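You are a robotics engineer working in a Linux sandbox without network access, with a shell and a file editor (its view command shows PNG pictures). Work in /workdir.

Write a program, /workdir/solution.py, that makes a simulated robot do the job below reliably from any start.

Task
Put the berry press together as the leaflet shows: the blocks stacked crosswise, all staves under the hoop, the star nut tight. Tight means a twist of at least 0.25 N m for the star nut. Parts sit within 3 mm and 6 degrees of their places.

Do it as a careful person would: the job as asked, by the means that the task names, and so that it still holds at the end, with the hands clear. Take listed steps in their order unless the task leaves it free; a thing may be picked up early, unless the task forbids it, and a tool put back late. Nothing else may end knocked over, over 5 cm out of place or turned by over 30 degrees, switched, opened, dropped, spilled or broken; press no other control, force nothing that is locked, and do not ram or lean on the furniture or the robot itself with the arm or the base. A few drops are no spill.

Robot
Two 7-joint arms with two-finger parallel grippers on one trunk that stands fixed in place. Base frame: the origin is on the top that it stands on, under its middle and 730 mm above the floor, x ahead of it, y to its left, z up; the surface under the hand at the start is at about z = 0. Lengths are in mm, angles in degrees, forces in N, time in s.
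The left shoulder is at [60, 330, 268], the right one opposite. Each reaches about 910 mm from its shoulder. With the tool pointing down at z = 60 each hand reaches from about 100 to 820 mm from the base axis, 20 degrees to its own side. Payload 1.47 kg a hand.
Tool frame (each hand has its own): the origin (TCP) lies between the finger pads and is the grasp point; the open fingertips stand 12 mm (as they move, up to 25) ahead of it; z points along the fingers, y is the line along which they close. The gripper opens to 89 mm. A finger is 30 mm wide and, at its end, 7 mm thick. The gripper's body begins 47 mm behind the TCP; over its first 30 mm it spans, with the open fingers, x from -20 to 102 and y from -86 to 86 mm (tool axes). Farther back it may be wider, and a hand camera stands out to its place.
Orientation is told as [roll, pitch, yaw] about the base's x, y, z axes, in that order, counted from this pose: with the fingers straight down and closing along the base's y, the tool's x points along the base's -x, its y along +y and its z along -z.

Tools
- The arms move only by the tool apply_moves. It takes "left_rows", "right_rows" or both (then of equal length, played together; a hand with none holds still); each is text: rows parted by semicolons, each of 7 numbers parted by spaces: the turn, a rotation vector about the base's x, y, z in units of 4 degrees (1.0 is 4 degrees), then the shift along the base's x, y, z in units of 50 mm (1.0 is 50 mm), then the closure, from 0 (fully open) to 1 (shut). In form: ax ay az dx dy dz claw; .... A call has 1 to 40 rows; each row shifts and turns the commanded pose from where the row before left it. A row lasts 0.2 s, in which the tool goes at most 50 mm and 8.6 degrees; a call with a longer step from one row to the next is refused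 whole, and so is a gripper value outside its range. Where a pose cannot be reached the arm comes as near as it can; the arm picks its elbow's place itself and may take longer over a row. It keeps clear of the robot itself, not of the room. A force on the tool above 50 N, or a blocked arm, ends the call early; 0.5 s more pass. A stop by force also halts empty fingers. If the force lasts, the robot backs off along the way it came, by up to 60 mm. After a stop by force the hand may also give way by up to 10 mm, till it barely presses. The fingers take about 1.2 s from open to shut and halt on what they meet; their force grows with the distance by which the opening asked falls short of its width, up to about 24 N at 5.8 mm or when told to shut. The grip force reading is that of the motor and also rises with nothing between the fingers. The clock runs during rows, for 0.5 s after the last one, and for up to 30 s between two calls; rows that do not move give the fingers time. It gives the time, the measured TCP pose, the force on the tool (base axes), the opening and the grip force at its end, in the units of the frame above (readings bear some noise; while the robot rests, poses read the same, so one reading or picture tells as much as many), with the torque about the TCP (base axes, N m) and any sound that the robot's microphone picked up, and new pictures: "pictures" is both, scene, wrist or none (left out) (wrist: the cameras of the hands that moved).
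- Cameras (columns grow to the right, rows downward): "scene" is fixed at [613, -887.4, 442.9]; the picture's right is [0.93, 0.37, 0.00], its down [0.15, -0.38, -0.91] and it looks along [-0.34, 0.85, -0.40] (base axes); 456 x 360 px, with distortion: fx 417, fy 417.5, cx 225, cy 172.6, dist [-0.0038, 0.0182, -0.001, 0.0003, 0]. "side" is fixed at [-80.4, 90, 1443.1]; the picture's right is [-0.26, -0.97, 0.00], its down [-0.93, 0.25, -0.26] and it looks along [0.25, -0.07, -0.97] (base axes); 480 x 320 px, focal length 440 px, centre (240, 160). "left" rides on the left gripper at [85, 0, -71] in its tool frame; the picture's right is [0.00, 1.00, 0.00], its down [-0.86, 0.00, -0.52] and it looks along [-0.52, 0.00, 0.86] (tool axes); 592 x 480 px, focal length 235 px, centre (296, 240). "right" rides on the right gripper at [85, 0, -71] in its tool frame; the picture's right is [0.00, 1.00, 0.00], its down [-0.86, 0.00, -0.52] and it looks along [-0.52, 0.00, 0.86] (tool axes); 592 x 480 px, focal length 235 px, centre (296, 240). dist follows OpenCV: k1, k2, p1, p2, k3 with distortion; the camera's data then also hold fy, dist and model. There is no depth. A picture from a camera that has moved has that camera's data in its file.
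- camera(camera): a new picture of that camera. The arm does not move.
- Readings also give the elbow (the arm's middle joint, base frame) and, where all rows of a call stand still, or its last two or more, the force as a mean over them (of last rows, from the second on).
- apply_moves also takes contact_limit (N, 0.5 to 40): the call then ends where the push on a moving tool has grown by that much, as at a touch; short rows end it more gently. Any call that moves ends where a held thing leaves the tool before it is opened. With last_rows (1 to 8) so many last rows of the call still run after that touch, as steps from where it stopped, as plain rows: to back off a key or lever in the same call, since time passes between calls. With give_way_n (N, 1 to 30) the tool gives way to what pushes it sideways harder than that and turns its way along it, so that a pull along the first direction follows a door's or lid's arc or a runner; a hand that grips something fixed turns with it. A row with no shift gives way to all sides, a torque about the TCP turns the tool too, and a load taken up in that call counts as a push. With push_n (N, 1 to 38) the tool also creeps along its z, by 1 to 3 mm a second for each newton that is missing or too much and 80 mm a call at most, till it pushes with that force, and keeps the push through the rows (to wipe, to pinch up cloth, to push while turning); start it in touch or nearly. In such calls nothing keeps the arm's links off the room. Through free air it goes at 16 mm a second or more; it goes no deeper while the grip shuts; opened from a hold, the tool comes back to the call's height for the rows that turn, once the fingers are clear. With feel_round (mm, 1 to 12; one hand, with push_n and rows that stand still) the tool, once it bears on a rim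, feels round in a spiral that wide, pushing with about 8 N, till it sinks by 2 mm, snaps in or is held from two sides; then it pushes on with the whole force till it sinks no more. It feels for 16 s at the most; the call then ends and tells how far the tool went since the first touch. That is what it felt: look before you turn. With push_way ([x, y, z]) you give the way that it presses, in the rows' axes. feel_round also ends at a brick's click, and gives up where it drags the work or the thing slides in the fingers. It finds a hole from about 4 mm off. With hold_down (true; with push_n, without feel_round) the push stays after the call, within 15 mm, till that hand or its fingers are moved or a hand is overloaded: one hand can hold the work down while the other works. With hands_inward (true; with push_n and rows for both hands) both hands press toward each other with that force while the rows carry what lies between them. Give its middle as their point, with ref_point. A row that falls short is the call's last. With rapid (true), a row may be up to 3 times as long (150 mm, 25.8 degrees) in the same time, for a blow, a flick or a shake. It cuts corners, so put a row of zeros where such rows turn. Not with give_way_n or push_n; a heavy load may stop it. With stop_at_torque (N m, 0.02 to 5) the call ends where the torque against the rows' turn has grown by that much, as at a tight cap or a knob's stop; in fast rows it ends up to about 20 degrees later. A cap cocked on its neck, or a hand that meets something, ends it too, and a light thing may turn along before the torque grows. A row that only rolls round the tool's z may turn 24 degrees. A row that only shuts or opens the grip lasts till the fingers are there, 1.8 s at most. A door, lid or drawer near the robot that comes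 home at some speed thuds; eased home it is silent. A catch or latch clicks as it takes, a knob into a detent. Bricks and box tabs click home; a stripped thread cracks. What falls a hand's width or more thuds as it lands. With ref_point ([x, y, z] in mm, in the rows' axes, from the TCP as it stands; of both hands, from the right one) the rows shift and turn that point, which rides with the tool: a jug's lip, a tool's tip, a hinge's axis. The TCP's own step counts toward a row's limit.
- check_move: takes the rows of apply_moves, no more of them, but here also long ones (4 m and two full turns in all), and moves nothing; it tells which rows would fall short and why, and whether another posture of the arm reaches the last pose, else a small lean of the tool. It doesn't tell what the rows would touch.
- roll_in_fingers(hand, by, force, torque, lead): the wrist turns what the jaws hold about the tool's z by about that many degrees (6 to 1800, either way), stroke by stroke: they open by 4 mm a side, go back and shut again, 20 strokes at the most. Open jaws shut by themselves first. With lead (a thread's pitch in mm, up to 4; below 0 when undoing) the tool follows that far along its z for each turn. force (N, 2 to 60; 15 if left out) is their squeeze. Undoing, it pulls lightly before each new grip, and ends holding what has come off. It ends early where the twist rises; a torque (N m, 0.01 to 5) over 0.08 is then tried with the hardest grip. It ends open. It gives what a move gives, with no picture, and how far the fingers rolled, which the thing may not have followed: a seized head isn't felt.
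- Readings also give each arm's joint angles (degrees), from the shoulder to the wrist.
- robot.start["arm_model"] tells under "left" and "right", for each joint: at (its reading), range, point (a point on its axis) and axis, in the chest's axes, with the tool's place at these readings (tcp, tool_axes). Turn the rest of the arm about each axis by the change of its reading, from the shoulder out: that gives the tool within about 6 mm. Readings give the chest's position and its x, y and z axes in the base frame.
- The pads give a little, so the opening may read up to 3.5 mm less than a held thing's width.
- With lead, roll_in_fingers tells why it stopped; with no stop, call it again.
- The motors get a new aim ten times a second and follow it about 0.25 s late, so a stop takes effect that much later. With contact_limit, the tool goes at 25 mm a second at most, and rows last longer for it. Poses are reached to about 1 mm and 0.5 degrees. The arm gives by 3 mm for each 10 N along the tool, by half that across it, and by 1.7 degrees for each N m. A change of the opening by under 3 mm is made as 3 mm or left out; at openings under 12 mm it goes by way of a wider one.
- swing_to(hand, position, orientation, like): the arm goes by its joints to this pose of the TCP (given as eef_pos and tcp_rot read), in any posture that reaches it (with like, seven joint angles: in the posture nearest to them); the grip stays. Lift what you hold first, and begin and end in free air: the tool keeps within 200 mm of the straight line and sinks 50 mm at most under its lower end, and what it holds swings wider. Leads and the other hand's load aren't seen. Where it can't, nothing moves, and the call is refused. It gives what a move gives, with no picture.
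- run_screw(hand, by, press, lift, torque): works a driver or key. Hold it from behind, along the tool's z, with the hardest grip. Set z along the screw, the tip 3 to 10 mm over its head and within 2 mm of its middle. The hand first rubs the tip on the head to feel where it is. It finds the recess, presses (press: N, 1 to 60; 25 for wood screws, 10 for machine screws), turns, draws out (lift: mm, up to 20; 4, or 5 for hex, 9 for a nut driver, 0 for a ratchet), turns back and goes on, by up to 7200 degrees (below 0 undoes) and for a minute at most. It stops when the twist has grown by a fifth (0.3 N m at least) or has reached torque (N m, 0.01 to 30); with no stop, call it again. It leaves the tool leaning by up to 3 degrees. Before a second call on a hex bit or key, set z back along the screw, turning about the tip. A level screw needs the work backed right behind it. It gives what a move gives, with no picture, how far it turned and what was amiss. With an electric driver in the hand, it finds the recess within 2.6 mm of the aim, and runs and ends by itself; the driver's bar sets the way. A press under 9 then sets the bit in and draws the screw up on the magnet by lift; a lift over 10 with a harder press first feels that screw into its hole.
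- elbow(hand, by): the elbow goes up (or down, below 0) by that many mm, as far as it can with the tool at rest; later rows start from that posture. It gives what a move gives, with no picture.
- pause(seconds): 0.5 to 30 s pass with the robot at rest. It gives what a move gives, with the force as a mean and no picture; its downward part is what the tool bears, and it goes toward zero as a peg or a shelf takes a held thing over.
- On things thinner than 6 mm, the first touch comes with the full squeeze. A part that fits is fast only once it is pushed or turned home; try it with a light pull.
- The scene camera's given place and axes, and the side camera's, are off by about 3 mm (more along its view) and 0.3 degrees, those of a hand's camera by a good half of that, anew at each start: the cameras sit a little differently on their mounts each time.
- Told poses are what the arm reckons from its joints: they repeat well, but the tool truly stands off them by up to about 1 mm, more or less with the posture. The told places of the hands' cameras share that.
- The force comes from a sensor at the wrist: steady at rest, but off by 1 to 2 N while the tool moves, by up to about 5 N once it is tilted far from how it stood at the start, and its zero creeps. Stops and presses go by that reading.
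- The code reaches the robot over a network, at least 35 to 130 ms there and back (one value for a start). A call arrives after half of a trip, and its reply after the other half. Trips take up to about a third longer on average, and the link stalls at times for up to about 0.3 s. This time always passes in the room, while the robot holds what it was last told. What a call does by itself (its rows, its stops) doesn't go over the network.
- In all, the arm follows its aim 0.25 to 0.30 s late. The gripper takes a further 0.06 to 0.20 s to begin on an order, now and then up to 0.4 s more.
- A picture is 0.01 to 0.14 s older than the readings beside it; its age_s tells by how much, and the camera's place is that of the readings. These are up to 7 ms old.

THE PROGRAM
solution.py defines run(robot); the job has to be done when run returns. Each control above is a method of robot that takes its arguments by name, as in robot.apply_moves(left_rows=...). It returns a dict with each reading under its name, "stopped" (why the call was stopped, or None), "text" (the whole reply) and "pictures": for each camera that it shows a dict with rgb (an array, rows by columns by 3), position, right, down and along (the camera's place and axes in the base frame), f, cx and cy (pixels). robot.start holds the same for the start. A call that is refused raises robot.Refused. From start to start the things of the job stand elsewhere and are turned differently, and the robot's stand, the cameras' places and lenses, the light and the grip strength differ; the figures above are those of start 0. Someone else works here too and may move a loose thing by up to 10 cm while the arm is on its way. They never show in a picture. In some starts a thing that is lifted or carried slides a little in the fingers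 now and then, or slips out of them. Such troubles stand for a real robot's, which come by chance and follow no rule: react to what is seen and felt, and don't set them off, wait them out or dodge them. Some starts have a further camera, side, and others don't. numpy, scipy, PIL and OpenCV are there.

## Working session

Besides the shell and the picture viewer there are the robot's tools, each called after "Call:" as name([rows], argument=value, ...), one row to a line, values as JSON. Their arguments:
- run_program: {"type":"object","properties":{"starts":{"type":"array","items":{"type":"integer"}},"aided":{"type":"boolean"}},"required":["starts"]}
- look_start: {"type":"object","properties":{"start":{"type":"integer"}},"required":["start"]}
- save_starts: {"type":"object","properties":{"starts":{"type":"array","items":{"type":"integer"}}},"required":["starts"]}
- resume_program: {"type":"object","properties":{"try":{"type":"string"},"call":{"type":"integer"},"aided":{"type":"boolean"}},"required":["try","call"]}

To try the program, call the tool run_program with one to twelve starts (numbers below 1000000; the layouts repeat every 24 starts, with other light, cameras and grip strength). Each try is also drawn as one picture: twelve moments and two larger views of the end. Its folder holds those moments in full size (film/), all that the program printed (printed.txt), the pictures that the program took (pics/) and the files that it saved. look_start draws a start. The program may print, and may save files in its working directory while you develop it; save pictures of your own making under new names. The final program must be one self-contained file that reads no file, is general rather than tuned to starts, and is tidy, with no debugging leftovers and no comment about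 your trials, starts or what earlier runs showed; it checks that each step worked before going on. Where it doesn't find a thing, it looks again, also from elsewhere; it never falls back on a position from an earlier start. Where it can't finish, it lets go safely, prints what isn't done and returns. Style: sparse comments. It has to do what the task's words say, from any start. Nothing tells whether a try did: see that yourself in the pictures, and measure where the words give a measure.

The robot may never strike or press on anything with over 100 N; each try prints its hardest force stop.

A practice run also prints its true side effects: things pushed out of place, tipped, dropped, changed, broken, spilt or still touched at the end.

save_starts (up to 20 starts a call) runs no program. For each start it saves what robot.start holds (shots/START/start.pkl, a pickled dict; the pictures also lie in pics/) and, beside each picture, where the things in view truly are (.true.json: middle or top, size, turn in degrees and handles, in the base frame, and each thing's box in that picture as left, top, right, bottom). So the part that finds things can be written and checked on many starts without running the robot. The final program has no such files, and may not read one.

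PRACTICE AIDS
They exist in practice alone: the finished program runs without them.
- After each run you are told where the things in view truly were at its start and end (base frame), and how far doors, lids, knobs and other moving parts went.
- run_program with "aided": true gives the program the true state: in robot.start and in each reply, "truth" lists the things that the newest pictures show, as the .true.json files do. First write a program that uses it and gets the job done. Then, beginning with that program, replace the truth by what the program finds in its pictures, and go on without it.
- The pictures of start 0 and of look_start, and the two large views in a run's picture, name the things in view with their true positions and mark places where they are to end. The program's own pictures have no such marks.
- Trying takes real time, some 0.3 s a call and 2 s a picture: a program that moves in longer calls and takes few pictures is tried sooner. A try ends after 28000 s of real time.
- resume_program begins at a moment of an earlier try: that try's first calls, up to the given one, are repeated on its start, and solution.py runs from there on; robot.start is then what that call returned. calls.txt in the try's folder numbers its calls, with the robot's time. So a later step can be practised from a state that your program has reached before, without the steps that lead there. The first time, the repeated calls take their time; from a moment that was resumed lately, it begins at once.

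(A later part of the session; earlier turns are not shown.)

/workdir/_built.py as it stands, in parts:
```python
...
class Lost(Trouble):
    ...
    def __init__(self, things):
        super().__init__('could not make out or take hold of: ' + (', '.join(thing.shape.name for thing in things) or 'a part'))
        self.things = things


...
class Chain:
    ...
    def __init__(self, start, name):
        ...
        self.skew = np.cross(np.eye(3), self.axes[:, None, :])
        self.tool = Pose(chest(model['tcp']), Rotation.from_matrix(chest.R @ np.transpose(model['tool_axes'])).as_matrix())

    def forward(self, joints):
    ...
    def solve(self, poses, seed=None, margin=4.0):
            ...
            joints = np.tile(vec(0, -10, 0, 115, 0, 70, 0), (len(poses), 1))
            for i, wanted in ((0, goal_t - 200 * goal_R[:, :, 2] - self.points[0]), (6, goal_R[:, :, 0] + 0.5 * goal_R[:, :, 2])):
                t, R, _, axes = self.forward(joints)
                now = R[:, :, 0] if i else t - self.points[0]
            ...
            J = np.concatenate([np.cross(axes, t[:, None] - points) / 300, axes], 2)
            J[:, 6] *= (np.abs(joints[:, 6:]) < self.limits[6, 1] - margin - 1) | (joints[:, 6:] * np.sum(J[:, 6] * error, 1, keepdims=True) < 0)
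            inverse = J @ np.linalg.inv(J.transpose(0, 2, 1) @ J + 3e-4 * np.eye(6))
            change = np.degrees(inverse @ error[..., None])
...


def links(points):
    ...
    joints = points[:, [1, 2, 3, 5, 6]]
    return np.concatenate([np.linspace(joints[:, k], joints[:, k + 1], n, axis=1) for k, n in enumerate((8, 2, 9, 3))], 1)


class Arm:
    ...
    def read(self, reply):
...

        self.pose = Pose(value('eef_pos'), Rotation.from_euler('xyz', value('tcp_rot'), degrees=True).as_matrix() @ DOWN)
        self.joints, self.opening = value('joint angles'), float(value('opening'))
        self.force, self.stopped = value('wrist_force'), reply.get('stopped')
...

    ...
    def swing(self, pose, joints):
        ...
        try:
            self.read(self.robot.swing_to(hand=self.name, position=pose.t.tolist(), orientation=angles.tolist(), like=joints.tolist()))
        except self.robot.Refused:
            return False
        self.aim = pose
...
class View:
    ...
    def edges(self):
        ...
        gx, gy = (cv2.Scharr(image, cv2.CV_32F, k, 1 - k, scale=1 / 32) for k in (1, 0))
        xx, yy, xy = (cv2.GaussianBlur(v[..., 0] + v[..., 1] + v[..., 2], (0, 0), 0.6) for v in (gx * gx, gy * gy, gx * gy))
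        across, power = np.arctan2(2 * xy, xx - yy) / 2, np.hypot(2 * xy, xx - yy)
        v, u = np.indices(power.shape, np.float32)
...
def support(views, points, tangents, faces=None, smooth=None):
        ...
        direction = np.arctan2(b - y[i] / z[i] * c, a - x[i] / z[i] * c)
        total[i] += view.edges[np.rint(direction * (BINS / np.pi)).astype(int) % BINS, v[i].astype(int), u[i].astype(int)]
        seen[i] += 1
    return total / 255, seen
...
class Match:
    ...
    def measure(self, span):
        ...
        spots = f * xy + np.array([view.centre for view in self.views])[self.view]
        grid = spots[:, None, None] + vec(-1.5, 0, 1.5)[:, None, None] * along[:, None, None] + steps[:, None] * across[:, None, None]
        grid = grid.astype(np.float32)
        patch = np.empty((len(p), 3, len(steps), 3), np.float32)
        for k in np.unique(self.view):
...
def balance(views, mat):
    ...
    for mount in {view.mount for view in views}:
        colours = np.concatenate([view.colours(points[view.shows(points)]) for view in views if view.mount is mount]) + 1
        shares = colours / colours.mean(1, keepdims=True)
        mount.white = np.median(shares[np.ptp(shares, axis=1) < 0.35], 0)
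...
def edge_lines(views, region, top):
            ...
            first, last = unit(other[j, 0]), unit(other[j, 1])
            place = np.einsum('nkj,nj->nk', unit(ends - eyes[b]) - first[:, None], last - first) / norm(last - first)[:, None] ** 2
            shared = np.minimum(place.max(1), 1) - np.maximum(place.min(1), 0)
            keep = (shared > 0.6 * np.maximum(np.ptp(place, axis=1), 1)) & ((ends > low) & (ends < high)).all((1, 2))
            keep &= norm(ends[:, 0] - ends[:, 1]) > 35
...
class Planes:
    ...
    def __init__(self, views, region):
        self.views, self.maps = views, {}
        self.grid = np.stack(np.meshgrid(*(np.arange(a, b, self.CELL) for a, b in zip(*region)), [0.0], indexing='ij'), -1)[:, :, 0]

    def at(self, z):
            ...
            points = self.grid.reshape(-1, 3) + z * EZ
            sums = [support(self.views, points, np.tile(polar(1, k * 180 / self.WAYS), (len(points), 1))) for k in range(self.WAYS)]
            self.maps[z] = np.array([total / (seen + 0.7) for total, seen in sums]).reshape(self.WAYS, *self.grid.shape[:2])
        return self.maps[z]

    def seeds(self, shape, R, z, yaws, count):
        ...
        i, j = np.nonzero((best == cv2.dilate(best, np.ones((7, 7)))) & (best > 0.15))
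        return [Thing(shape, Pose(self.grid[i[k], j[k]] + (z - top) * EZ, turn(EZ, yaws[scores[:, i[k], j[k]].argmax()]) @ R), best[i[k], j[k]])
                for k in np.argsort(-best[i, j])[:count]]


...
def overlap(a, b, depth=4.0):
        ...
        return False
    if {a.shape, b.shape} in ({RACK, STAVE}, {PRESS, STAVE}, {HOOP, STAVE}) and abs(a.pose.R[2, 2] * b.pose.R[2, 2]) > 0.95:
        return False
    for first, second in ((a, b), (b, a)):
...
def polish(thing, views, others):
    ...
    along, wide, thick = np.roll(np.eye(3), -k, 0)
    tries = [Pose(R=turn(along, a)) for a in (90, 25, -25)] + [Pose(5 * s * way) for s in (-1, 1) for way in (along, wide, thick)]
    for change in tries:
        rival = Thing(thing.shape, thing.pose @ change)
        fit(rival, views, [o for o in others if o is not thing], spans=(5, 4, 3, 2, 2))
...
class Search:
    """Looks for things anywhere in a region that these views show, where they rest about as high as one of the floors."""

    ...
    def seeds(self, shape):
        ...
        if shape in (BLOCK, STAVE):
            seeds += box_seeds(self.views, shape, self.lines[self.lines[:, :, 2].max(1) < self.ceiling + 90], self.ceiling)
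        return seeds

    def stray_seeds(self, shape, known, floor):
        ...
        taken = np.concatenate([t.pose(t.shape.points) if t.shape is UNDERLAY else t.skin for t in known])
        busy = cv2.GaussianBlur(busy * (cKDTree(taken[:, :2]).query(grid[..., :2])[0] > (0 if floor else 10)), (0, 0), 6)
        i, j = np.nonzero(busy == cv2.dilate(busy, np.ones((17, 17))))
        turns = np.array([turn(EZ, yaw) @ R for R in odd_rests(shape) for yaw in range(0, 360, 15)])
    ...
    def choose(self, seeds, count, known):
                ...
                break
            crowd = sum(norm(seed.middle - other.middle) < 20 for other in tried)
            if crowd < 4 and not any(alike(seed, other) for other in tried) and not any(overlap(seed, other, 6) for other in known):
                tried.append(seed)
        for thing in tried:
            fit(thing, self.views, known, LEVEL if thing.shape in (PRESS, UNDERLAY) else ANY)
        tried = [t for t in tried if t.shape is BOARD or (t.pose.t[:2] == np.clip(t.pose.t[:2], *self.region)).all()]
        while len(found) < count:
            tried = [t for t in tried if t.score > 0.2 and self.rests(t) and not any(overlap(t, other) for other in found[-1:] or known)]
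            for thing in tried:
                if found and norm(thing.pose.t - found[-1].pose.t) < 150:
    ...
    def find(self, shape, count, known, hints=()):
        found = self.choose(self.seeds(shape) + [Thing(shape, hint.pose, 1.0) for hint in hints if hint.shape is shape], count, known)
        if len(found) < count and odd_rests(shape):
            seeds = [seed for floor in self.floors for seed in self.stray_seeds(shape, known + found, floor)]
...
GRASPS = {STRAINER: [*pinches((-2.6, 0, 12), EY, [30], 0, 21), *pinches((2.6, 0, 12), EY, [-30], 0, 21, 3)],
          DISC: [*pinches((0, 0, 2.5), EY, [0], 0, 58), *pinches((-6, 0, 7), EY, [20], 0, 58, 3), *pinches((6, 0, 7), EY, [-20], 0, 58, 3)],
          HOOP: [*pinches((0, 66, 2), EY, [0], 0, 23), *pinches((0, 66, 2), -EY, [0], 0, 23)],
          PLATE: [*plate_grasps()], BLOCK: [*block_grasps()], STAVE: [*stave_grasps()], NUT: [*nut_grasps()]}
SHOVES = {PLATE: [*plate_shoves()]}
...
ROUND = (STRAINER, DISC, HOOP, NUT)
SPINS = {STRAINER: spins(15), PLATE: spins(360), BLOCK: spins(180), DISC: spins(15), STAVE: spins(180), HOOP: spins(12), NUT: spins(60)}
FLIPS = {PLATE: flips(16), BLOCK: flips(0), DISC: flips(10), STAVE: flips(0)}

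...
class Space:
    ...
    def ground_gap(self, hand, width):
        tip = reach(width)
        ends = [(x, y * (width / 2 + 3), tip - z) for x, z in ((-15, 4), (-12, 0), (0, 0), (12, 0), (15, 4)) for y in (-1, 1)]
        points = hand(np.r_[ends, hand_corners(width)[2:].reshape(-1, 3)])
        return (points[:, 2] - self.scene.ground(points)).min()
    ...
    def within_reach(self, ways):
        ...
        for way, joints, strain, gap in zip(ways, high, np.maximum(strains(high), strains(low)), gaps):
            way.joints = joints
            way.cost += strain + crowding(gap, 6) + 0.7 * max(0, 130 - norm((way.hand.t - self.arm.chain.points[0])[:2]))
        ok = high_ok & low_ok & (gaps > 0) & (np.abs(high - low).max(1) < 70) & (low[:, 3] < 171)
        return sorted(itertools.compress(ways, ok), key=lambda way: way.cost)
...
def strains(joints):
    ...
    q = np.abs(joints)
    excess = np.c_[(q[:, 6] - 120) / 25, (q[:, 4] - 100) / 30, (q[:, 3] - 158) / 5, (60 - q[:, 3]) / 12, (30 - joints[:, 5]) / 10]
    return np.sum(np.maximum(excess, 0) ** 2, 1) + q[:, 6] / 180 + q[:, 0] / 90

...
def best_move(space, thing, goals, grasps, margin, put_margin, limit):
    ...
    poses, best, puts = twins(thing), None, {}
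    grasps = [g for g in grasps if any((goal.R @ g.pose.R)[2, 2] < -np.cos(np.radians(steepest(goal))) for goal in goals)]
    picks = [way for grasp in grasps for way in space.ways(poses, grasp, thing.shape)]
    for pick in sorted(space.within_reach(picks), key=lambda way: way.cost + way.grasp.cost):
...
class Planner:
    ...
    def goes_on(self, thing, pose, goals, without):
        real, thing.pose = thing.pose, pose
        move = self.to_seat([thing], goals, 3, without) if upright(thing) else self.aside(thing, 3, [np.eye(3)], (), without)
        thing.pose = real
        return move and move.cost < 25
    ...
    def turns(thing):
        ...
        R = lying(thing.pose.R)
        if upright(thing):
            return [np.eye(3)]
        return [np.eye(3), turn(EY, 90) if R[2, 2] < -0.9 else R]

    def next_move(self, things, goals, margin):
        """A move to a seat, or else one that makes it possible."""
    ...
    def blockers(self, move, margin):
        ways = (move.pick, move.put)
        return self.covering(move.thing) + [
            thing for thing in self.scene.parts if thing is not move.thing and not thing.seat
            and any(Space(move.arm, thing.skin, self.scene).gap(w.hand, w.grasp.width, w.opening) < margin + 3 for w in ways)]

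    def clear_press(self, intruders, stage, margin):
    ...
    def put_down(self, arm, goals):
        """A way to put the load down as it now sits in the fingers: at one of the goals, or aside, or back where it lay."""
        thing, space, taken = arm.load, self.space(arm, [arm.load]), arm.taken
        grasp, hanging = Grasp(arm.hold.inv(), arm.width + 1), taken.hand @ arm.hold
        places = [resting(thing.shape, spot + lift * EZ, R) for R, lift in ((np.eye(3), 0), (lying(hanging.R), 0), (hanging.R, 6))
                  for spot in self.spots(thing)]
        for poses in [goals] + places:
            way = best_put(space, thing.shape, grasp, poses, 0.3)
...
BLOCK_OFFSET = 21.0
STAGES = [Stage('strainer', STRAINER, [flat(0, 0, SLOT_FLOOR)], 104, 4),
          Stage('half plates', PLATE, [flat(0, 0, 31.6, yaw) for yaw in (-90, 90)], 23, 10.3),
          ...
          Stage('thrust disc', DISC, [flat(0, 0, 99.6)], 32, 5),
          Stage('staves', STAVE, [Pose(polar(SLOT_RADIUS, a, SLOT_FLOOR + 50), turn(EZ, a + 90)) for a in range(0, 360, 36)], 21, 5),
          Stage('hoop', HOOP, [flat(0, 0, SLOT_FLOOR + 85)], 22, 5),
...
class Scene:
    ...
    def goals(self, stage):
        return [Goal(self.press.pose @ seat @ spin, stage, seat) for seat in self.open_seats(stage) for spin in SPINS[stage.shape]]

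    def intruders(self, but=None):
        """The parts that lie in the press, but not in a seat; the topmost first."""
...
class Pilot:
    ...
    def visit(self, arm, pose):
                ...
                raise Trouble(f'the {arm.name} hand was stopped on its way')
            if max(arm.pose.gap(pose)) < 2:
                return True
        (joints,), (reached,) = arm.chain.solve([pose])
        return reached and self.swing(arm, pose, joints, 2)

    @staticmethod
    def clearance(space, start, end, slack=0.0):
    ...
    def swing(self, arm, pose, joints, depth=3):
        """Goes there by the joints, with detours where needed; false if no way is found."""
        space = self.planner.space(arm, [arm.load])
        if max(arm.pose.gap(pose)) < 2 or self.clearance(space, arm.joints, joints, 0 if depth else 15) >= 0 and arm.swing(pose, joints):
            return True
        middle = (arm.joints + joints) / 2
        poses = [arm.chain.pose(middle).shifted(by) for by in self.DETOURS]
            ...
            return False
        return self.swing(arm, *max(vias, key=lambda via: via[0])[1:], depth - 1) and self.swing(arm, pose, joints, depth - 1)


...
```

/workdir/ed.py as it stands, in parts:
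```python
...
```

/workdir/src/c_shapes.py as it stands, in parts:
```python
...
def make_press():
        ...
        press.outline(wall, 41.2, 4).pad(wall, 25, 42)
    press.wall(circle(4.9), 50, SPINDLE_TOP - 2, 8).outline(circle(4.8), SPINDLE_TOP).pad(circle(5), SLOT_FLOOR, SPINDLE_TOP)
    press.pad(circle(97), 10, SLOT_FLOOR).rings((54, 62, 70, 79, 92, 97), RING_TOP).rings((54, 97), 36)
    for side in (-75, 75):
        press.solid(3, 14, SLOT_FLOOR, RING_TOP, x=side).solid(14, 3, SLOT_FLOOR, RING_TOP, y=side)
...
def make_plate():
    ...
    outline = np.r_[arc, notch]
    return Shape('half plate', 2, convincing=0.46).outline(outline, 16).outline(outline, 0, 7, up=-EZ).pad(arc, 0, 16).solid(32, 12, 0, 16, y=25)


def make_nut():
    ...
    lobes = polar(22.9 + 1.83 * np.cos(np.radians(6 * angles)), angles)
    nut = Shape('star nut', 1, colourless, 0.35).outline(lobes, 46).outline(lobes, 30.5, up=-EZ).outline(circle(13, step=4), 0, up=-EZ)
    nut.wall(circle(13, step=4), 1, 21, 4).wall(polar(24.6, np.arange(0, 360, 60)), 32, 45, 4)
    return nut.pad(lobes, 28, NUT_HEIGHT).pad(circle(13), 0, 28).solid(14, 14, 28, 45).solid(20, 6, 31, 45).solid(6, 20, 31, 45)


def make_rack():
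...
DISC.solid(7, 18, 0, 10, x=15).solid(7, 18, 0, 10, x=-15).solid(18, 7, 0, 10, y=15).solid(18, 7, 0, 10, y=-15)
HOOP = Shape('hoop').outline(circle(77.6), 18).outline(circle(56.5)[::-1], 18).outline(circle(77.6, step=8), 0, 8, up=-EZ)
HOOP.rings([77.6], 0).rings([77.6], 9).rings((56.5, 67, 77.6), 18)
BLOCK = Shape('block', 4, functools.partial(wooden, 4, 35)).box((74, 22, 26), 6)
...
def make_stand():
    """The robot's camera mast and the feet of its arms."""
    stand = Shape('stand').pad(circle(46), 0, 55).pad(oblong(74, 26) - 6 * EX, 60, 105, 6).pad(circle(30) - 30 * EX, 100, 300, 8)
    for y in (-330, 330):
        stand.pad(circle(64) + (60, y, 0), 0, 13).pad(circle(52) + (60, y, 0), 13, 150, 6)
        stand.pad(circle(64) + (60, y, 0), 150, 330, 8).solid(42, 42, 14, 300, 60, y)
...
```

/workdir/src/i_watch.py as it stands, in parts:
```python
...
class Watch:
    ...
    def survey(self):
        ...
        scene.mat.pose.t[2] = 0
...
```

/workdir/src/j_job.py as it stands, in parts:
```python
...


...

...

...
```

```bash
cd /workdir && cat t_survey.py | head -50; echo ------; cat t_plan.py | head -60; cat par.sh; nproc
```

```text
from vt import *
import sys
class FakeRobot:
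    def __init__(s,i): s.start=pickle.load(open(f'shots/{i%24}/start.pkl','rb'))
def go(i):
    J=Job(FakeRobot(i)); M={a.name:a.mount for a in J.arms}; D=dev.data(i); V=[mkview(p,M) for p in D]; notes=[]
    def tour(poses,arm=None):
        if arm: return [v for v in V if v.tag=='press' and v.mount is arm.mount]
        out=[]
        for p in poses:
            v=min(V,key=lambda v:norm(v.told.t-p(CAMERA)))
            if norm(v.told.t-p(CAMERA))<10: out.append(v)
        if poses and poses[0](CAMERA)[0]>500: notes.append('board before outer: %d'%len(J.scene.all(BOARD)))
        return out
    J.watch.tour=tour; J.watch.find_missing=lambda *a,**k:notes.append('MISSING %s'%[(s.name,J.scene.missing(s)) for s in (RACK,BOARD,*PARTS) if J.scene.missing(s)])
    t0=time.time(); J.watch.survey(); sc=J.scene
    print(i,'%.0fs'%(time.time()-t0),notes,'mat',(sc.mat.pose.t-sc.press.pose.t).round(1),'%.2f'%sc.mat.score,'board',[(b.pose.t.round(),round(b.score,2)) for b in sc.all(BOARD)],'min score %.2f'%min(t.score for t in sc.parts),flush=True)
    pickle.dump(([(t.shape.name,t.pose.t,t.pose.R,t.score,t.level) for t in sc.things],{h:M[h].error for h in M}),open(f'data/scene{i}.pkl','wb'))
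for i in sys.argv[1:]: go(int(i))
------
from vt import *
import sys,types
class FakeRobot:
    def __init__(s,i): s.start=pickle.load(open(f'shots/{i}/start.pkl','rb'))
def setup(i):
    L,E=pickle.load(open(f'/workdir/data/scene{i}.pkl','rb')); K=[]
    for n,t,R,s,lv in L:
        K.append(Thing(SH[n],Pose(t,R),s)); K[-1].level=lv
    J=Job(FakeRobot(i)); J.scene.things=K
    return J
CNT=collections.Counter()
def fswing(a,pose,joints):
    CNT['swing']+=1; a.pose=a.aim=pose; a.joints=joints; return True
def fgo(a,*path,**k):
    for p in path:
        a.joints=a.chain.solve([p],a.joints)[0][0]; a.pose=a.aim=p
Arm.swing=fswing; Arm.go=fgo
def fly(J,m):
    a=m.arm; s=''
    try:
        a.opening=m.pick.opening; J.pilot.fly(a,m.pick.top,m.pick.joints)
    except Trouble as e: s+='[NOWAY pick %s]'%e; fswing(a,m.pick.top,m.pick.joints)
    a.load,a.hold,a.opening=m.thing,m.pick.grasp.pose.inv(),m.pick.grasp.width
    w=wound_back(a,m.put) if m.thing.shape is NUT and isinstance(m.put.pose,Goal) else m.put
    try: J.pilot.fly(a,w.top,w.joints)
    except Trouble as e: s+='[NOWAY put %s]'%e; fswing(a,w.top,w.joints)
    a.load=None; a.opening=m.put.opening
    return s
def go(i,verbose,stop=None):
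    J=setup(i); sc=J.scene; CNT.clear()
    for a in J.arms: fswing(a,a.home,a.home_joints)
    t00=time.time(); txt=''; n=0; tf=0
    while sc.undone():
        st=sc.undone()[0]; t0=time.time()
        try: m=J.plan(st)
        except Trouble as e:
            things=e.things; G=sc.goals(st)
            if stop: return J
            txt+=' FAIL(%s %s)'%(st.shape.name,[t.middle.round() for t in things]); things[0].seat=G[0].seat; things[0].pose=G[0].shifted(-EZ*st.drop); continue
        if isinstance(m,Shove):
            txt+=' SHOVE(%s %s gap %.1f cost %.0f tilt %d)'%(m.arm.name,m.by.round(),m.pick.gap,m.pick.cost,angle(m.pick.hand.R[:,2],-EZ)); m.thing.pose=m.thing.pose.shifted(m.by-4*unit(m.by)); m.thing.moves+=1; continue
        th=m.thing; final=isinstance(m.put.pose,Goal); n+=1
        if verbose: print('%.1fs'%(time.time()-t0),desc(th),m.arm.name,'final' if final else 'aside %s'%m.put.pose.t.round(),'gap %.1f %.1f'%(m.pick.gap,m.put.gap),'cost %.1f %.1f %.1f'%(m.pick.cost,m.pick.grasp.cost,m.put.cost),'w',m.pick.grasp.width,'op',m.pick.opening,m.put.opening,'tilt %d %d'%(angle(m.pick.hand.R[:,2],-EZ),angle(m.put.hand.R[:,2],-EZ)))
        t1=time.time()
        txt+=' %s%s%d%s'%(th.shape.name[:2] if th.shape is not NUT else 'N',m.arm.name[0].upper(),m.cost,'' if final else '*')+('!' if m.pick.gap<3 else '')+fly(J,m); tf+=time.time()-t1
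        th.moves+=1
        if final: th.pose=m.put.pose.shifted(-EZ*st.drop); th.seat=m.put.pose.seat
        else: th.pose=m.put.pose; th.seat=None
    print(i,'%.0fs (fly %.0f) moves %d swings %d'%(time.time()-t00,tf,n,CNT['swing']),txt,flush=True)
if __name__=='__main__':
    for i in sys.argv[1:]: go(int(i),len(sys.argv)==2)
export OMP_NUM_THREADS=1 OPENBLAS_NUM_THREADS=1
p=$1; shift; a=(); b=(); k=0
for x in "$@"; do if (( k%2 )); then b+=($x); else a+=($x); fi; k=$((k+1)); done
python $p ${a[@]} > v/o1.txt 2>&1 & python $p ${b[@]} > v/o2.txt 2>&1; wait; cat v/o1.txt v/o2.txt
2
```

```bash
cd /workdir && export OMP_NUM_THREADS=1 && time ./par.sh t_survey.py 0 3 9 15 > /tmp/sv_before.txt; md5sum data/scene{0,3,9,15}.pkl >> /tmp/sv_before.txt; time ./par.sh t_plan.py 0 3 9 15 > /tmp/pl_before.txt; cat /tmp/sv_before.txt /tmp/pl_before.txt; cp -r src /tmp/src_pretidy
```

```text
0 36s ['board before outer: 1'] mat [ 5.5  1.  -8. ] 0.73 board [(array([ 672., -105.,  136.]), np.float64(0.75))] min score 0.42
9 36s ['board before outer: 1'] mat [ 5.2 -0.1 -8. ] 0.72 board [(array([590.,  13., 136.]), np.float64(0.77))] min score 0.45
3 38s ['board before outer: 1'] mat [ 5.2  0.1 -8. ] 0.82 board [(array([667., -30., 135.]), np.float64(0.83))] min score 0.45
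15 36s ['board before outer: 1'] mat [ 5.2 -0.2 -8.1] 0.74 board [(array([643., -17., 136.]), np.float64(0.75))] min score 0.58
5322812d62436bf3cdbfa1d8a5e02faa  data/scene0.pkl
9ed9b1a897ae78968e3609815f74314b  data/scene3.pkl
1eb2100cea9c5232e2d95080b4d8b60a  data/scene9.pkl
c959de512dbcc7f9e7b973adc80096ca  data/scene15.pkl
0 24s (fly 2) moves 24 swings 64  stL7 haL9 haR11 blR8 blL13 blR25* blR2 blR15* blR1 thR1 stL1 stR1 stR0 stR1 stR1 stL0 stL1 stL1 stL17* stL1 stR35*! stL1 hoR11 NL1
9 16s (fly 2) moves 25 swings 63  stR7 haL11 haL32 blL12 blR22* blR7 blL25* blL16 blL23* blR5 thR1 stR1 stL1 stL0 stL1 stL1 stL1 stL1 stL1 stL15* stR1 stR15* stL24 hoL11 NL1
3 18s (fly 2) moves 27 swings 72  stL7 haL8 haR9 blL8 blR11* blR18* blL5 blL39* blR2 blR21* blR2 thR1 stL1 stL1 stL3 stR0 stR1 stR0 stR1 stL1 stR19 stL18* stL15* stL1 hoR11 NR15* NR1
15 14s (fly 1) moves 25 swings 63  stL7 haL8 haR32 blR7 blL9 blR23 blR13* blR3 thR1 stL1 stL1 stR1 stL0 stL1 stR0 stR1 stR15* stR1 stR16* stR1 stL16* stL1 hoR11 NR13* NL1
real	1m14.728s
user	2m24.646s
sys	0m0.605s

real	0m40.620s
user	1m9.653s
sys	0m2.556s
```

```bash
cd /workdir && cat > /tmp/tidy.py <<'EOF'
import sys; sys.path.insert(0,'/workdir')
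from ed import *
sub(A,"""        super().__init__('could not make out or take hold of: ' + (', '.join(thing.shape.name for thing in things) or 'a part'))
""","""        names = ', '.join(thing.shape.name for thing in things)
        super().__init__(f'could not make out or take hold of: {names or "a part"}')
""")
sub(B,"""        self.tool = Pose(chest(model['tcp']), Rotation.from_matrix(chest.R @ np.transpose(model['tool_axes'])).as_matrix())
""","""        tool_axes = Rotation.from_matrix(chest.R @ np.transpose(model['tool_axes'])).as_matrix()
        self.tool = Pose(chest(model['tcp']), tool_axes)
""")
sub(B,"""            for i, wanted in ((0, goal_t - 200 * goal_R[:, :, 2] - self.points[0]), (6, goal_R[:, :, 0] + 0.5 * goal_R[:, :, 2])):
""","""            to_wrist = goal_t - 200 * goal_R[:, :, 2] - self.points[0]
            for i, wanted in ((0, to_wrist), (6, goal_R[:, :, 0] + 0.5 * goal_R[:, :, 2])):
""")
sub(B,"""            J[:, 6] *= (np.abs(joints[:, 6:]) < self.limits[6, 1] - margin - 1) | (joints[:, 6:] * np.sum(J[:, 6] * error, 1, keepdims=True) < 0)
""","""            unwinding = joints[:, 6:] * np.sum(J[:, 6] * error, 1, keepdims=True) < 0
            J[:, 6] *= unwinding | (np.abs(joints[:, 6:]) < self.limits[6, 1] - margin - 1)
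""")
sub(B,"""    return np.concatenate([np.linspace(joints[:, k], joints[:, k + 1], n, axis=1) for k, n in enumerate((8, 2, 9, 3))], 1)
""","""    return np.hstack([np.linspace(joints[:, k], joints[:, k + 1], n, axis=1) for k, n in enumerate((8, 2, 9, 3))])
""")
sub(B,"""        self.pose = Pose(value('eef_pos'), Rotation.from_euler('xyz', value('tcp_rot'), degrees=True).as_matrix() @ DOWN)
""","""        turned = Rotation.from_euler('xyz', value('tcp_rot'), degrees=True).as_matrix()
        self.pose = Pose(value('eef_pos'), turned @ DOWN)
""")
sub(B,"""            self.read(self.robot.swing_to(hand=self.name, position=pose.t.tolist(), orientation=angles.tolist(), like=joints.tolist()))
""","""            self.read(self.robot.swing_to(hand=self.name, position=pose.t.tolist(), orientation=angles.tolist(),
                                          like=joints.tolist()))
""")
sub(C,"""    press.wall(circle(4.9), 50, SPINDLE_TOP - 2, 8).outline(circle(4.8), SPINDLE_TOP).pad(circle(5), SLOT_FLOOR, SPINDLE_TOP)
""","""    press.wall(circle(4.9), 50, SPINDLE_TOP - 2, 8).outline(circle(4.8), SPINDLE_TOP)
    press.pad(circle(5), SLOT_FLOOR, SPINDLE_TOP)
""")
sub(C,"""    return Shape('half plate', 2, convincing=0.46).outline(outline, 16).outline(outline, 0, 7, up=-EZ).pad(arc, 0, 16).solid(32, 12, 0, 16, y=25)
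""","""    plate = Shape('half plate', 2, convincing=0.46).outline(outline, 16).outline(outline, 0, 7, up=-EZ)
    return plate.pad(arc, 0, 16).solid(32, 12, 0, 16, y=25)
""")
sub(C,"""    nut = Shape('star nut', 1, colourless, 0.35).outline(lobes, 46).outline(lobes, 30.5, up=-EZ).outline(circle(13, step=4), 0, up=-EZ)
""","""    nut = Shape('star nut', 1, colourless, 0.35)
    nut.outline(lobes, 46).outline(lobes, 30.5, up=-EZ).outline(circle(13, step=4), 0, up=-EZ)
""")
sub(C,"""    return nut.pad(lobes, 28, NUT_HEIGHT).pad(circle(13), 0, 28).solid(14, 14, 28, 45).solid(20, 6, 31, 45).solid(6, 20, 31, 45)
""","""    nut.pad(lobes, 28, NUT_HEIGHT).pad(circle(13), 0, 28)
    return nut.solid(14, 14, 28, 45).solid(20, 6, 31, 45).solid(6, 20, 31, 45)
""")
sub(C,"""HOOP = Shape('hoop').outline(circle(77.6), 18).outline(circle(56.5)[::-1], 18).outline(circle(77.6, step=8), 0, 8, up=-EZ)
HOOP.rings(""","""HOOP = Shape('hoop').outline(circle(77.6), 18).outline(circle(56.5)[::-1], 18)
HOOP.outline(circle(77.6, step=8), 0, 8, up=-EZ).rings(""")
sub(C,""".pad(oblong(74, 26) - 6 * EX, 60, 105, 6).pad(circle(30) - 30 * EX, 100, 300, 8)
""",""".pad(oblong(74, 26) - 6 * EX, 60, 105, 6)
    stand.pad(circle(30) - 30 * EX, 100, 300, 8)
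""")
sub(D,"""        xx, yy, xy = (cv2.GaussianBlur(v[..., 0] + v[..., 1] + v[..., 2], (0, 0), 0.6) for v in (gx * gx, gy * gy, gx * gy))
""","""        products = gx * gx, gy * gy, gx * gy
        xx, yy, xy = (cv2.GaussianBlur(v[..., 0] + v[..., 1] + v[..., 2], (0, 0), 0.6) for v in products)
""")
sub(D,"""        total[i] += view.edges[np.rint(direction * (BINS / np.pi)).astype(int) % BINS, v[i].astype(int), u[i].astype(int)]
""","""        bins = np.rint(direction * (BINS / np.pi)).astype(int) % BINS
        total[i] += view.edges[bins, v[i].astype(int), u[i].astype(int)]
""")
sub(D,"""        grid = spots[:, None, None] + vec(-1.5, 0, 1.5)[:, None, None] * along[:, None, None] + steps[:, None] * across[:, None, None]
        grid = grid.astype(np.float32)
""","""        grid = spots[:, None, None] + vec(-1.5, 0, 1.5)[:, None, None] * along[:, None, None]
        grid = (grid + steps[:, None] * across[:, None, None]).astype(np.float32)
""")
sub(D,"""        colours = np.concatenate([view.colours(points[view.shows(points)]) for view in views if view.mount is mount]) + 1
""","""        colours = np.vstack([view.colours(points[view.shows(points)]) for view in views if view.mount is mount]) + 1
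""")
sub(E,"""            place = np.einsum('nkj,nj->nk', unit(ends - eyes[b]) - first[:, None], last - first) / norm(last - first)[:, None] ** 2
""","""            place = np.einsum('nkj,nj->nk', unit(ends - eyes[b]) - first[:, None], last - first)
            place /= norm(last - first)[:, None] ** 2
""")
sub(E,"""        self.grid = np.stack(np.meshgrid(*(np.arange(a, b, self.CELL) for a, b in zip(*region)), [0.0], indexing='ij'), -1)[:, :, 0]
""","""        xs, ys = (np.arange(a, b, self.CELL) for a, b in zip(*region))
        self.grid = np.stack(np.broadcast_arrays(xs[:, None], ys, 0.0), -1)
""")
sub(E,"""            sums = [support(self.views, points, np.tile(polar(1, k * 180 / self.WAYS), (len(points), 1))) for k in range(self.WAYS)]
            self.maps[z] = np.array([total / (seen + 0.7) for total, seen in sums]).reshape(self.WAYS, *self.grid.shape[:2])
""","""            ways = polar(1, np.arange(self.WAYS) * 180 / self.WAYS)
            sums = [support(self.views, points, np.tile(way, (len(points), 1))) for way in ways]
            self.maps[z] = np.reshape([total / (seen + 0.7) for total, seen in sums], (-1, *self.grid.shape[:2]))
""")
sub(E,"""        return [Thing(shape, Pose(self.grid[i[k], j[k]] + (z - top) * EZ, turn(EZ, yaws[scores[:, i[k], j[k]].argmax()]) @ R), best[i[k], j[k]])
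                for k in np.argsort(-best[i, j])[:count]]
""","""        places, winners, values = self.grid[i, j] + (z - top) * EZ, scores[:, i, j].argmax(0), best[i, j]
        return [Thing(shape, Pose(places[k], turn(EZ, yaws[winners[k]]) @ R), values[k])
                for k in np.argsort(-values)[:count]]
""")
sub(E,"""    if {a.shape, b.shape} in ({RACK, STAVE}, {PRESS, STAVE}, {HOOP, STAVE}) and abs(a.pose.R[2, 2] * b.pose.R[2, 2]) > 0.95:
""","""    both_upright = abs(a.pose.R[2, 2] * b.pose.R[2, 2]) > 0.95
    if both_upright and {a.shape, b.shape} in ({RACK, STAVE}, {PRESS, STAVE}, {HOOP, STAVE}):
""")
sub(E,"""    tries = [Pose(R=turn(along, a)) for a in (90, 25, -25)] + [Pose(5 * s * way) for s in (-1, 1) for way in (along, wide, thick)]
    for change in tries:
""","""    rolls = [Pose(R=turn(along, by)) for by in (90, 25, -25)]
    shifts = [Pose(by * way) for by in (-5, 5) for way in (along, wide, thick)]
    for change in rolls + shifts:
""")
sub(E,'''"""Looks for things anywhere in a region that these views show, where they rest about as high as one of the floors."""''','''"""Looks for things in a region that these views show, where they rest about as high as one of the floors."""''')
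sub(E,"""            seeds += box_seeds(self.views, shape, self.lines[self.lines[:, :, 2].max(1) < self.ceiling + 90], self.ceiling)
""","""            low_lines = self.lines[self.lines[:, :, 2].max(1) < self.ceiling + 90]
            seeds += box_seeds(self.views, shape, low_lines, self.ceiling)
""")
sub(E,"""        busy = cv2.GaussianBlur(busy * (cKDTree(taken[:, :2]).query(grid[..., :2])[0] > (0 if floor else 10)), (0, 0), 6)
""","""        vacant = cKDTree(taken[:, :2]).query(grid[..., :2])[0] > (0 if floor else 10)
        busy = cv2.GaussianBlur(busy * vacant, (0, 0), 6)
""")
sub(E,"""            crowd = sum(norm(seed.middle - other.middle) < 20 for other in tried)
            if crowd < 4 and not any(alike(seed, other) for other in tried) and not any(overlap(seed, other, 6) for other in known):
""","""            crowd = [other for other in tried if norm(seed.middle - other.middle) < 20]
            novel = len(crowd) < 4 and not any(alike(seed, other) for other in crowd)
            if novel and not any(overlap(seed, other, 6) for other in known):
""")
sub(E,"""            tried = [t for t in tried if t.score > 0.2 and self.rests(t) and not any(overlap(t, other) for other in found[-1:] or known)]
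""","""            tried = [t for t in tried
                     if t.score > 0.2 and self.rests(t) and not any(overlap(t, other) for other in found[-1:] or known)]
""")
sub(E,"""        found = self.choose(self.seeds(shape) + [Thing(shape, hint.pose, 1.0) for hint in hints if hint.shape is shape], count, known)
""","""        hinted = [Thing(shape, hint.pose, 1.0) for hint in hints if hint.shape is shape]
        found = self.choose(self.seeds(shape) + hinted, count, known)
""")
sub(F,"""          DISC: [*pinches((0, 0, 2.5), EY, [0], 0, 58), *pinches((-6, 0, 7), EY, [20], 0, 58, 3), *pinches((6, 0, 7), EY, [-20], 0, 58, 3)],
""","""          DISC: [*pinches((0, 0, 2.5), EY, [0], 0, 58),
                 *pinches((-6, 0, 7), EY, [20], 0, 58, 3), *pinches((6, 0, 7), EY, [-20], 0, 58, 3)],
""")
sub(F,"DISC: spins(15), STAVE: spins(180), HOOP","DISC: spins(15),\n         STAVE: spins(180), HOOP")
sub(F,"""        ends = [(x, y * (width / 2 + 3), tip - z) for x, z in ((-15, 4), (-12, 0), (0, 0), (12, 0), (15, 4)) for y in (-1, 1)]
""","""        rounded = (-15, 4), (-12, 0), (0, 0), (12, 0), (15, 4)
        ends = [(x, side * (width / 2 + 3), tip - back) for x, back in rounded for side in (-1, 1)]
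""")
sub(F,"""            way.joints = joints
            way.cost += strain + crowding(gap, 6) + 0.7 * max(0, 130 - norm((way.hand.t - self.arm.chain.points[0])[:2]))
""","""            from_column = norm((way.hand.t - self.arm.chain.points[0])[:2])
            way.joints = joints
            way.cost += strain + crowding(gap, 6) + 0.7 * max(0, 130 - from_column)
""")
sub(F,"(q[:, 3] - 158) / 5, (60 - q[:, 3]) / 12, (30","(q[:, 3] - 158) / 5,\n                   (60 - q[:, 3]) / 12, (30")
sub(F,"""    grasps = [g for g in grasps if any((goal.R @ g.pose.R)[2, 2] < -np.cos(np.radians(steepest(goal))) for goal in goals)]
""","""    grasps = [grasp for grasp in grasps
              if any((goal.R @ grasp.pose.R)[2, 2] < -np.cos(np.radians(steepest(goal))) for goal in goals)]
""")
sub(F,"""        move = self.to_seat([thing], goals, 3, without) if upright(thing) else self.aside(thing, 3, [np.eye(3)], (), without)
""","""        if upright(thing):
            move = self.to_seat([thing], goals, 3, without)
        else:
            move = self.aside(thing, 3, [np.eye(3)], (), without)
""")
sub(F,"""        ways = (move.pick, move.put)
        return self.covering(move.thing) + [
            thing for thing in self.scene.parts if thing is not move.thing and not thing.seat
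            and any(Space(move.arm, thing.skin, self.scene).gap(w.hand, w.grasp.width, w.opening) < margin + 3 for w in ways)]
""","""        def in_the_way(thing):
            space = Space(move.arm, thing.skin, self.scene)
            return any(space.gap(way.hand, way.grasp.width, way.opening) < margin + 3 for way in (move.pick, move.put))

        loose = [thing for thing in self.scene.parts if thing is not move.thing and not thing.seat]
        return self.covering(move.thing) + [thing for thing in loose if in_the_way(thing)]
""")
sub(F,'''"""A way to put the load down as it now sits in the fingers: at one of the goals, or aside, or back where it lay."""''','''"""A way to put the load down as it now sits in the fingers: at a goal, or aside, or back where it lay."""''')
sub(F,"""        places = [resting(thing.shape, spot + lift * EZ, R) for R, lift in ((np.eye(3), 0), (lying(hanging.R), 0), (hanging.R, 6))
                  for spot in self.spots(thing)]
""","""        stances = (np.eye(3), 0), (lying(hanging.R), 0), (hanging.R, 6)
        places = [resting(thing.shape, spot + lift * EZ, R) for R, lift in stances for spot in self.spots(thing)]
""")
sub(G,"""[Pose(polar(SLOT_RADIUS, a, SLOT_FLOOR + 50), turn(EZ, a + 90)) for a in range(0, 360, 36)]""","""[flat(*polar(SLOT_RADIUS, a, SLOT_FLOOR + 50), a + 90) for a in range(0, 360, 36)]""")
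sub(G,"""        return [Goal(self.press.pose @ seat @ spin, stage, seat) for seat in self.open_seats(stage) for spin in SPINS[stage.shape]]
""","""        return [Goal(self.press.pose @ seat @ spin, stage, seat)
                for seat in self.open_seats(stage) for spin in SPINS[stage.shape]]
""")
sub(H,"""        space = self.planner.space(arm, [arm.load])
        if max(arm.pose.gap(pose)) < 2 or self.clearance(space, arm.joints, joints, 0 if depth else 15) >= 0 and arm.swing(pose, joints):
            return True
""","""        if max(arm.pose.gap(pose)) < 2:
            return True
        space = self.planner.space(arm, [arm.load])
        if self.clearance(space, arm.joints, joints, 0 if depth else 15) >= 0 and arm.swing(pose, joints):
            return True
""")
sub(H,"""        return self.swing(arm, *max(vias, key=lambda via: via[0])[1:], depth - 1) and self.swing(arm, pose, joints, depth - 1)
""","""        _, via_pose, via = max(vias, key=lambda rated: rated[0])
        return self.swing(arm, via_pose, via, depth - 1) and self.swing(arm, pose, joints, depth - 1)
""")
sub(I,"""        calibrate(things, views + close, scene.things, [SLIDING if t.shape in (PRESS, UNDERLAY) else ANY for t in things])
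""","""        spreads = [SLIDING if thing.shape in (PRESS, UNDERLAY) else ANY for thing in things]
        calibrate(things, views + close, scene.things, spreads)
""")
sub(I,"""        near = [thing for thing in self.scene.parts if thing is not arm.load and (thing, thing.moves) not in self.reported
                and norm((thing.middle - arm.pose.t)[:2]) < 200]
""","""        near = [thing for thing in self.scene.parts if norm((thing.middle - arm.pose.t)[:2]) < 200
                and thing is not arm.load and (thing, thing.moves) not in self.reported]
""")
sub(I,"""        matches = [fit(Thing(thing.shape, thing.pose.shifted(by * sideways)), views, others, SLID if thing.level else NUDGED, (6, 5, 4, 3, 2, 2))
                   for by in (0, -7, 7)]
        best = max(matches, key=lambda match: max(0.45, match.thing.score + 0.05) if match is matches[0] else match.thing.score)
""","""        rivals = [Thing(thing.shape, thing.pose.shifted(by * sideways)) for by in (0, -7, 7)]
        matches = [fit(rival, views, others, SLID if thing.level else NUDGED, (6, 5, 4, 3, 2, 2)) for rival in rivals]
        best = matches[np.argmax([max(0.45, rivals[0].score + 0.05), rivals[1].score, rivals[2].score])]
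""")
sub(I,"""        for thing in self.search(Search(views, (middle - 125, middle + 125), PRESS_FLOORS, CONVINCING_IN_PRESS), PARTS, seated):
""","""        search = Search(views, (middle - 125, middle + 125), PRESS_FLOORS, CONVINCING_IN_PRESS)
        for thing in self.search(search, PARTS, seated):
""")
sub(J,"polar(2.8, (0, 180)), polar(2, (45","polar(2.8, (0, 180)),\n              polar(2, (45")
sub(J,"""            self.watch.find_missing(ROUNDS[first:] + ROUNDS[:first], [thing.middle for things in self.doubts for thing in things])
""","""            places = [thing.middle for things in self.doubts for thing in things]
            self.watch.find_missing(ROUNDS[first:] + ROUNDS[:first], places)
""")
sub(J,"""                wanted = arm.load.shape is stage.shape and self.tries < 4 and not self.doubts and not self.scene.intruders(arm.load)
""","""                all_clear = not self.doubts and not self.scene.intruders(arm.load)
                wanted = all_clear and arm.load.shape is stage.shape and self.tries < 4
""")
sub(J,"""                arm.go(*(Pose((*xy, max(touches) + 2.5), start.R) for xy in (arm.aim.t[:2], (start.t + peck)[:2])), pace=3)
""","""                places = arm.aim.t, start.t + peck
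                arm.go(*(Pose((*place[:2], max(touches) + 2.5), start.R) for place in places), pace=3)
""")
sub(J,"""        arm.move(*(arm.aim.turned(turn(EZ, -by), arm.load.pose.t) for by in (90, 180, 270)), push_n=4, stop_at_torque=0.3)
""","""        quarters = [arm.aim.turned(turn(EZ, -by), arm.load.pose.t) for by in (90, 180, 270)]
        arm.move(*quarters, push_n=4, stop_at_torque=0.3)
""")
sub(J,"""    wound.opening, wound.top, wound.joints = way.opening, way.top.turned(*spin), way.joints + sense * back * np.eye(7)[6]
""","""    wound.opening, wound.top = way.opening, way.top.turned(*spin)
    wound.joints = way.joints + sense * back * np.eye(7)[6]
""")
EOF
python /tmp/tidy.py; grep -n '.\{121,\}' src/*.py | cut -c5-220; export OMP_NUM_THREADS=1; ./par.sh t_survey.py 0 3 9 15 > /tmp/sv_after.txt; md5sum data/scene{0,3,9,15}.pkl >> /tmp/sv_after.txt; ./par.sh t_plan.py 0 3 9 15 > /tmp/pl_after.txt; diff /tmp/sv_before.txt /tmp/sv_after.txt;  diff /tmp/pl_before.txt /tmp/pl_after.txt
```

```text
g_scene.py:28:          Stage('staves', STAVE, [flat(*polar(SLOT_RADIUS, a, SLOT_FLOOR + 50), a + 90) for a in range(0, 360, 36)], 21, 5),
1,2c1,2
< 0 36s ['board before outer: 1'] mat [ 5.5  1.  -8. ] 0.73 board [(array([ 672., -105.,  136.]), np.float64(0.75))] min score 0.42
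< 9 36s ['board before outer: 1'] mat [ 5.2 -0.1 -8. ] 0.72 board [(array([590.,  13., 136.]), np.float64(0.77))] min score 0.45
---
> 0 35s ['board before outer: 1'] mat [ 5.5  1.  -8. ] 0.73 board [(array([ 672., -105.,  136.]), np.float64(0.75))] min score 0.42
> 9 34s ['board before outer: 1'] mat [ 5.2 -0.1 -8. ] 0.72 board [(array([590.,  13., 136.]), np.float64(0.77))] min score 0.45
4c4
< 15 36s ['board before outer: 1'] mat [ 5.2 -0.2 -8.1] 0.74 board [(array([643., -17., 136.]), np.float64(0.75))] min score 0.58
---
> 15 34s ['board before outer: 1'] mat [ 5.2 -0.2 -8.1] 0.74 board [(array([643., -17., 136.]), np.float64(0.75))] min score 0.58
1,2c1,2
< 0 24s (fly 2) moves 24 swings 64  stL7 haL9 haR11 blR8 blL13 blR25* blR2 blR15* blR1 thR1 stL1 stR1 stR0 stR1 stR1 stL0 stL1 stL1 stL17* stL1 stR35*! stL1 hoR11 NL1
< 9 16s (fly 2) moves 25 swings 63  stR7 haL11 haL32 blL12 blR22* blR7 blL25* blL16 blL23* blR5 thR1 stR1 stL1 stL0 stL1 stL1 stL1 stL1 stL1 stL15* stR1 stR15* stL24 hoL11 NL1
---
> 0 23s (fly 1) moves 24 swings 64  stL7 haL9 haR11 blR8 blL13 blR25* blR2 blR15* blR1 thR1 stL1 stR1 stR0 stR1 stR1 stL0 stL1 stL1 stL17* stL1 stR35*! stL1 hoR11 NL1
> 9 14s (fly 2) moves 25 swings 63  stR7 haL11 haL32 blL12 blR22* blR7 blL25* blL16 blL23* blR5 thR1 stR1 stL1 stL0 stL1 stL1 stL1 stL1 stL1 stL15* stR1 stR15* stL24 hoL11 NL1
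4c4
< 15 14s (fly 1) moves 25 swings 63  stL7 haL8 haR32 blR7 blL9 blR23 blR13* blR3 thR1 stL1 stL1 stR1 stL0 stL1 stR0 stR1 stR15* stR1 stR16* stR1 stL16* stL1 hoR11 NR13* NL1
---
> 15 13s (fly 1) moves 25 swings 63  stL7 haL8 haR32 blR7 blL9 blR23 blR13* blR3 thR1 stL1 stL1 stR1 stL0 stL1 stR0 stR1 stR15* stR1 stR16* stR1 stL16* stL1 hoR11 NR13* NL1
```

```bash
cd /workdir && python - <<'EOF'
from ed import *
sub(G,"""[flat(*polar(SLOT_RADIUS, a, SLOT_FLOOR + 50), a + 90) for a in range(0, 360, 36)]""","SLOTS")
sub(G,"STAGES = [","SLOTS = [flat(*polar(SLOT_RADIUS, a, SLOT_FLOOR + 50), a + 90) for a in range(0, 360, 36)]\nSTAGES = [")
EOF
cat > solution.py <<'EOF'
exec(open('/workdir/harness.py').read())
ST['limit']=12; ST['back']=4
def plan(r):
    return {19:r.uniform(0,.8)} if int(os.getcwd()[-1])%2 else {}
inject(plan)
def run(robot): main(robot)
EOF
python -c "import dev; dev.load()"
```

```text
(no output)
```

Call:
run_program(starts=[54,55,56,57,58,59,60,61,62,63,64,65])

```text
start 54: the simulator could not run this start; take another

start 55: the simulator could not run this start; take another

start 56: the program ran to its end; ended at 1482 s after 690 calls; force stops 0; side effects: none; picture: runs/046_start56/film.png
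truly, at the start (base frame, mm): round strainer middle [337.0, 209.0, 18.0], turned -76.0 degrees; half pressing plate middle [421.0, 338.0, 16.0], turned 89.0 degrees; half pressing plate middle [309.0, 428.0, 16.0], turned 45.0 degrees; press block middle [186.0, 368.0, 21.0], turned 139.0 degrees; press block middle [54.0, 124.0, 13.0], turned -14.0 degrees; press block middle [145.0, 63.0, 11.0], turned -111.0 degrees; press block middle [172.0, -299.0, 19.0], turned 56.0 degrees; red thrust disc middle [381.0, -138.0, 13.0], turned 49.0 degrees; basket stave middle [470.0, 62.0, 58.0], turned 121.0 degrees; basket stave middle [484.0, 2.0, 58.0], turned -36.0 degrees; basket stave middle [545.0, 385.0, 50.0], turned 44.0 degrees; basket stave middle [399.0, 430.0, 58.0], turned 10.0 degrees; basket stave middle [543.0, 294.0, 50.0], turned 165.0 degrees; basket stave middle [543.0, -39.0, 11.0], turned -90.0 degrees; basket stave middle [532.0, -161.0, 50.0], turned -59.0 degrees; basket stave middle [470.0, -243.0, 58.0], turned -90.0 degrees
truly, at the end (base frame, mm): round strainer middle [340.0, 25.0, 45.0], turned -82.0 degrees; half pressing plate middle [315.0, 25.0, 48.0], turned 89.0 degrees; half pressing plate middle [365.0, 26.0, 48.0], turned -90.0 degrees; press block middle [341.0, 5.0, 69.0], turned 0.0 degrees; press block middle [341.0, 47.0, 69.0], turned 180.0 degrees; press block middle [361.0, 26.0, 95.0], turned 90.0 degrees; press block middle [320.0, 26.0, 95.0], turned -90.0 degrees; red thrust disc middle [340.0, 25.0, 113.0], turned 50.0 degrees; basket stave middle [404.0, 25.0, 86.0], turned 90.0 degrees; basket stave middle [288.0, -13.0, 86.0], turned -55.0 degrees; basket stave middle [392.0, 63.0, 86.0], turned -55.0 degrees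; basket stave middle [320.0, -36.0, 86.0], turned -18.0 degrees; basket stave middle [359.0, 86.0, 86.0], turned 162.0 degrees; basket stave middle [320.0, 85.0, 86.0], turned 18.0 degrees; basket stave middle [360.0, -35.0, 86.0], turned 18.0 degrees; basket stave middle [276.0, 25.0, 86.0], turned -90.0 degrees
The press is put together and the star nut is tight.

start 57: the simulator could not run this start; take another

start 58: the simulator could not run this start; take another

start 59: the simulator could not run this start; take another

start 60: the simulator could not run this start; take another

start 61: the simulator could not run this start; take another

start 62: the simulator could not run this start; take another

start 63: the simulator could not run this start; take another

start 64: the simulator could not run this start; take another

start 65: the simulator could not run this start; take another
```

```bash
cd /workdir; free -m; df -h /workdir /tmp | cat; ls runs | tail -14; for s in 54 55 57 58 59 60 61 62 63 64 65; do echo $s $(tail -1 runs/046_start$s/log.txt 2>&1 | cut -c1-140); done; cat /sys/fs/cgroup/memory.max /sys/fs/cgroup/memory.events /sys/fs/cgroup/memory.peak 2>/dev/null; ps aux --sort=-rss | head -5 | cut -c1-160
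```

```text
               total        used        free      shared  buff/cache   available
Mem:            3984         397        2936          13         917        3587
Swap:              0           0           0
Filesystem      Size  Used Avail Use% Mounted on
/dev/vda        252G   20G   62G  25% /
/dev/vda        252G   20G   62G  25% /
045_start52
045_start53
046_start54
046_start55
046_start56
046_start57
046_start58
046_start59
046_start60
046_start61
046_start62
046_start63
046_start64
046_start65
54 104 126 101 . apply r (566.8 -129.9 229.2) (-0.3 24.9 -0.1) F (-0.3 -0.1 0.0) op 88.8 j7 -156
55 101 124 102 . apply r (566.9 -130.1 230.4) (0.1 24.9 0.1) F (-0.1 -0.2 -0.3) op 88.8 j7 175
57 102 119 98 . apply r (567.1 -130.9 260.2) (0.0 24.9 -0.1) F (0.3 0.5 0.3) op 88.7 j7 175
58 99 113 93 . apply r (567.3 -130.8 230.6) (0.0 24.9 -0.1) F (-0.1 0.2 0.0) op 88.8 j7 175
59 99 127 108 . apply r (567.3 -130.5 229.9) (-0.1 24.8 0.0) F (0.2 -0.4 0.0) op 88.7 j7 175
60 103 128 105 . apply r (567.2 -129.7 230.3) (-0.3 24.8 -0.1) F (0.0 -0.5 0.2) op 88.9 j7 176
61 101 125 110 . apply r (567.1 -130.5 230.6) (-0.2 24.8 -0.1) F (-0.3 0.0 -0.4) op 89.0 j7 175
62 103 127 105 . apply r (567.4 -131.5 229.9) (0.0 25.0 0.0) F (0.0 0.2 0.0) op 88.9 j7 175
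63 97 119 100 . apply r (566.6 -129.5 230.0) (-0.1 24.8 0.0) F (-0.1 -0.9 0.1) op 88.8 j7 175
64 99 124 101 . apply r (567.5 -130.0 230.5) (-0.1 24.7 0.2) F (0.3 -0.5 0.2) op 88.8 j7 175
65 104 132 113 . apply r (567.6 -130.1 230.5) (-0.2 24.7 0.1) F (-0.6 -0.5 0.5) op 88.9 j7 175
USER       PID %CPU %MEM    VSZ   RSS TTY      STAT START   TIME COMMAND
root         1  0.4  0.3  67380 15256 ?        S<Ll Dec28   4:49 /process_api --firecracker-init --addr 0.0.0.0:2024 --max-ws-buffer-size 32768 --block-local-co
agent     3209  0.0  0.1   7112  4228 ?        R    17:00   0:00 ps aux --sort=-rss
agent     3211  0.0  0.0   7696  3360 ?        S    17:00   0:00 cut -c1-160
```

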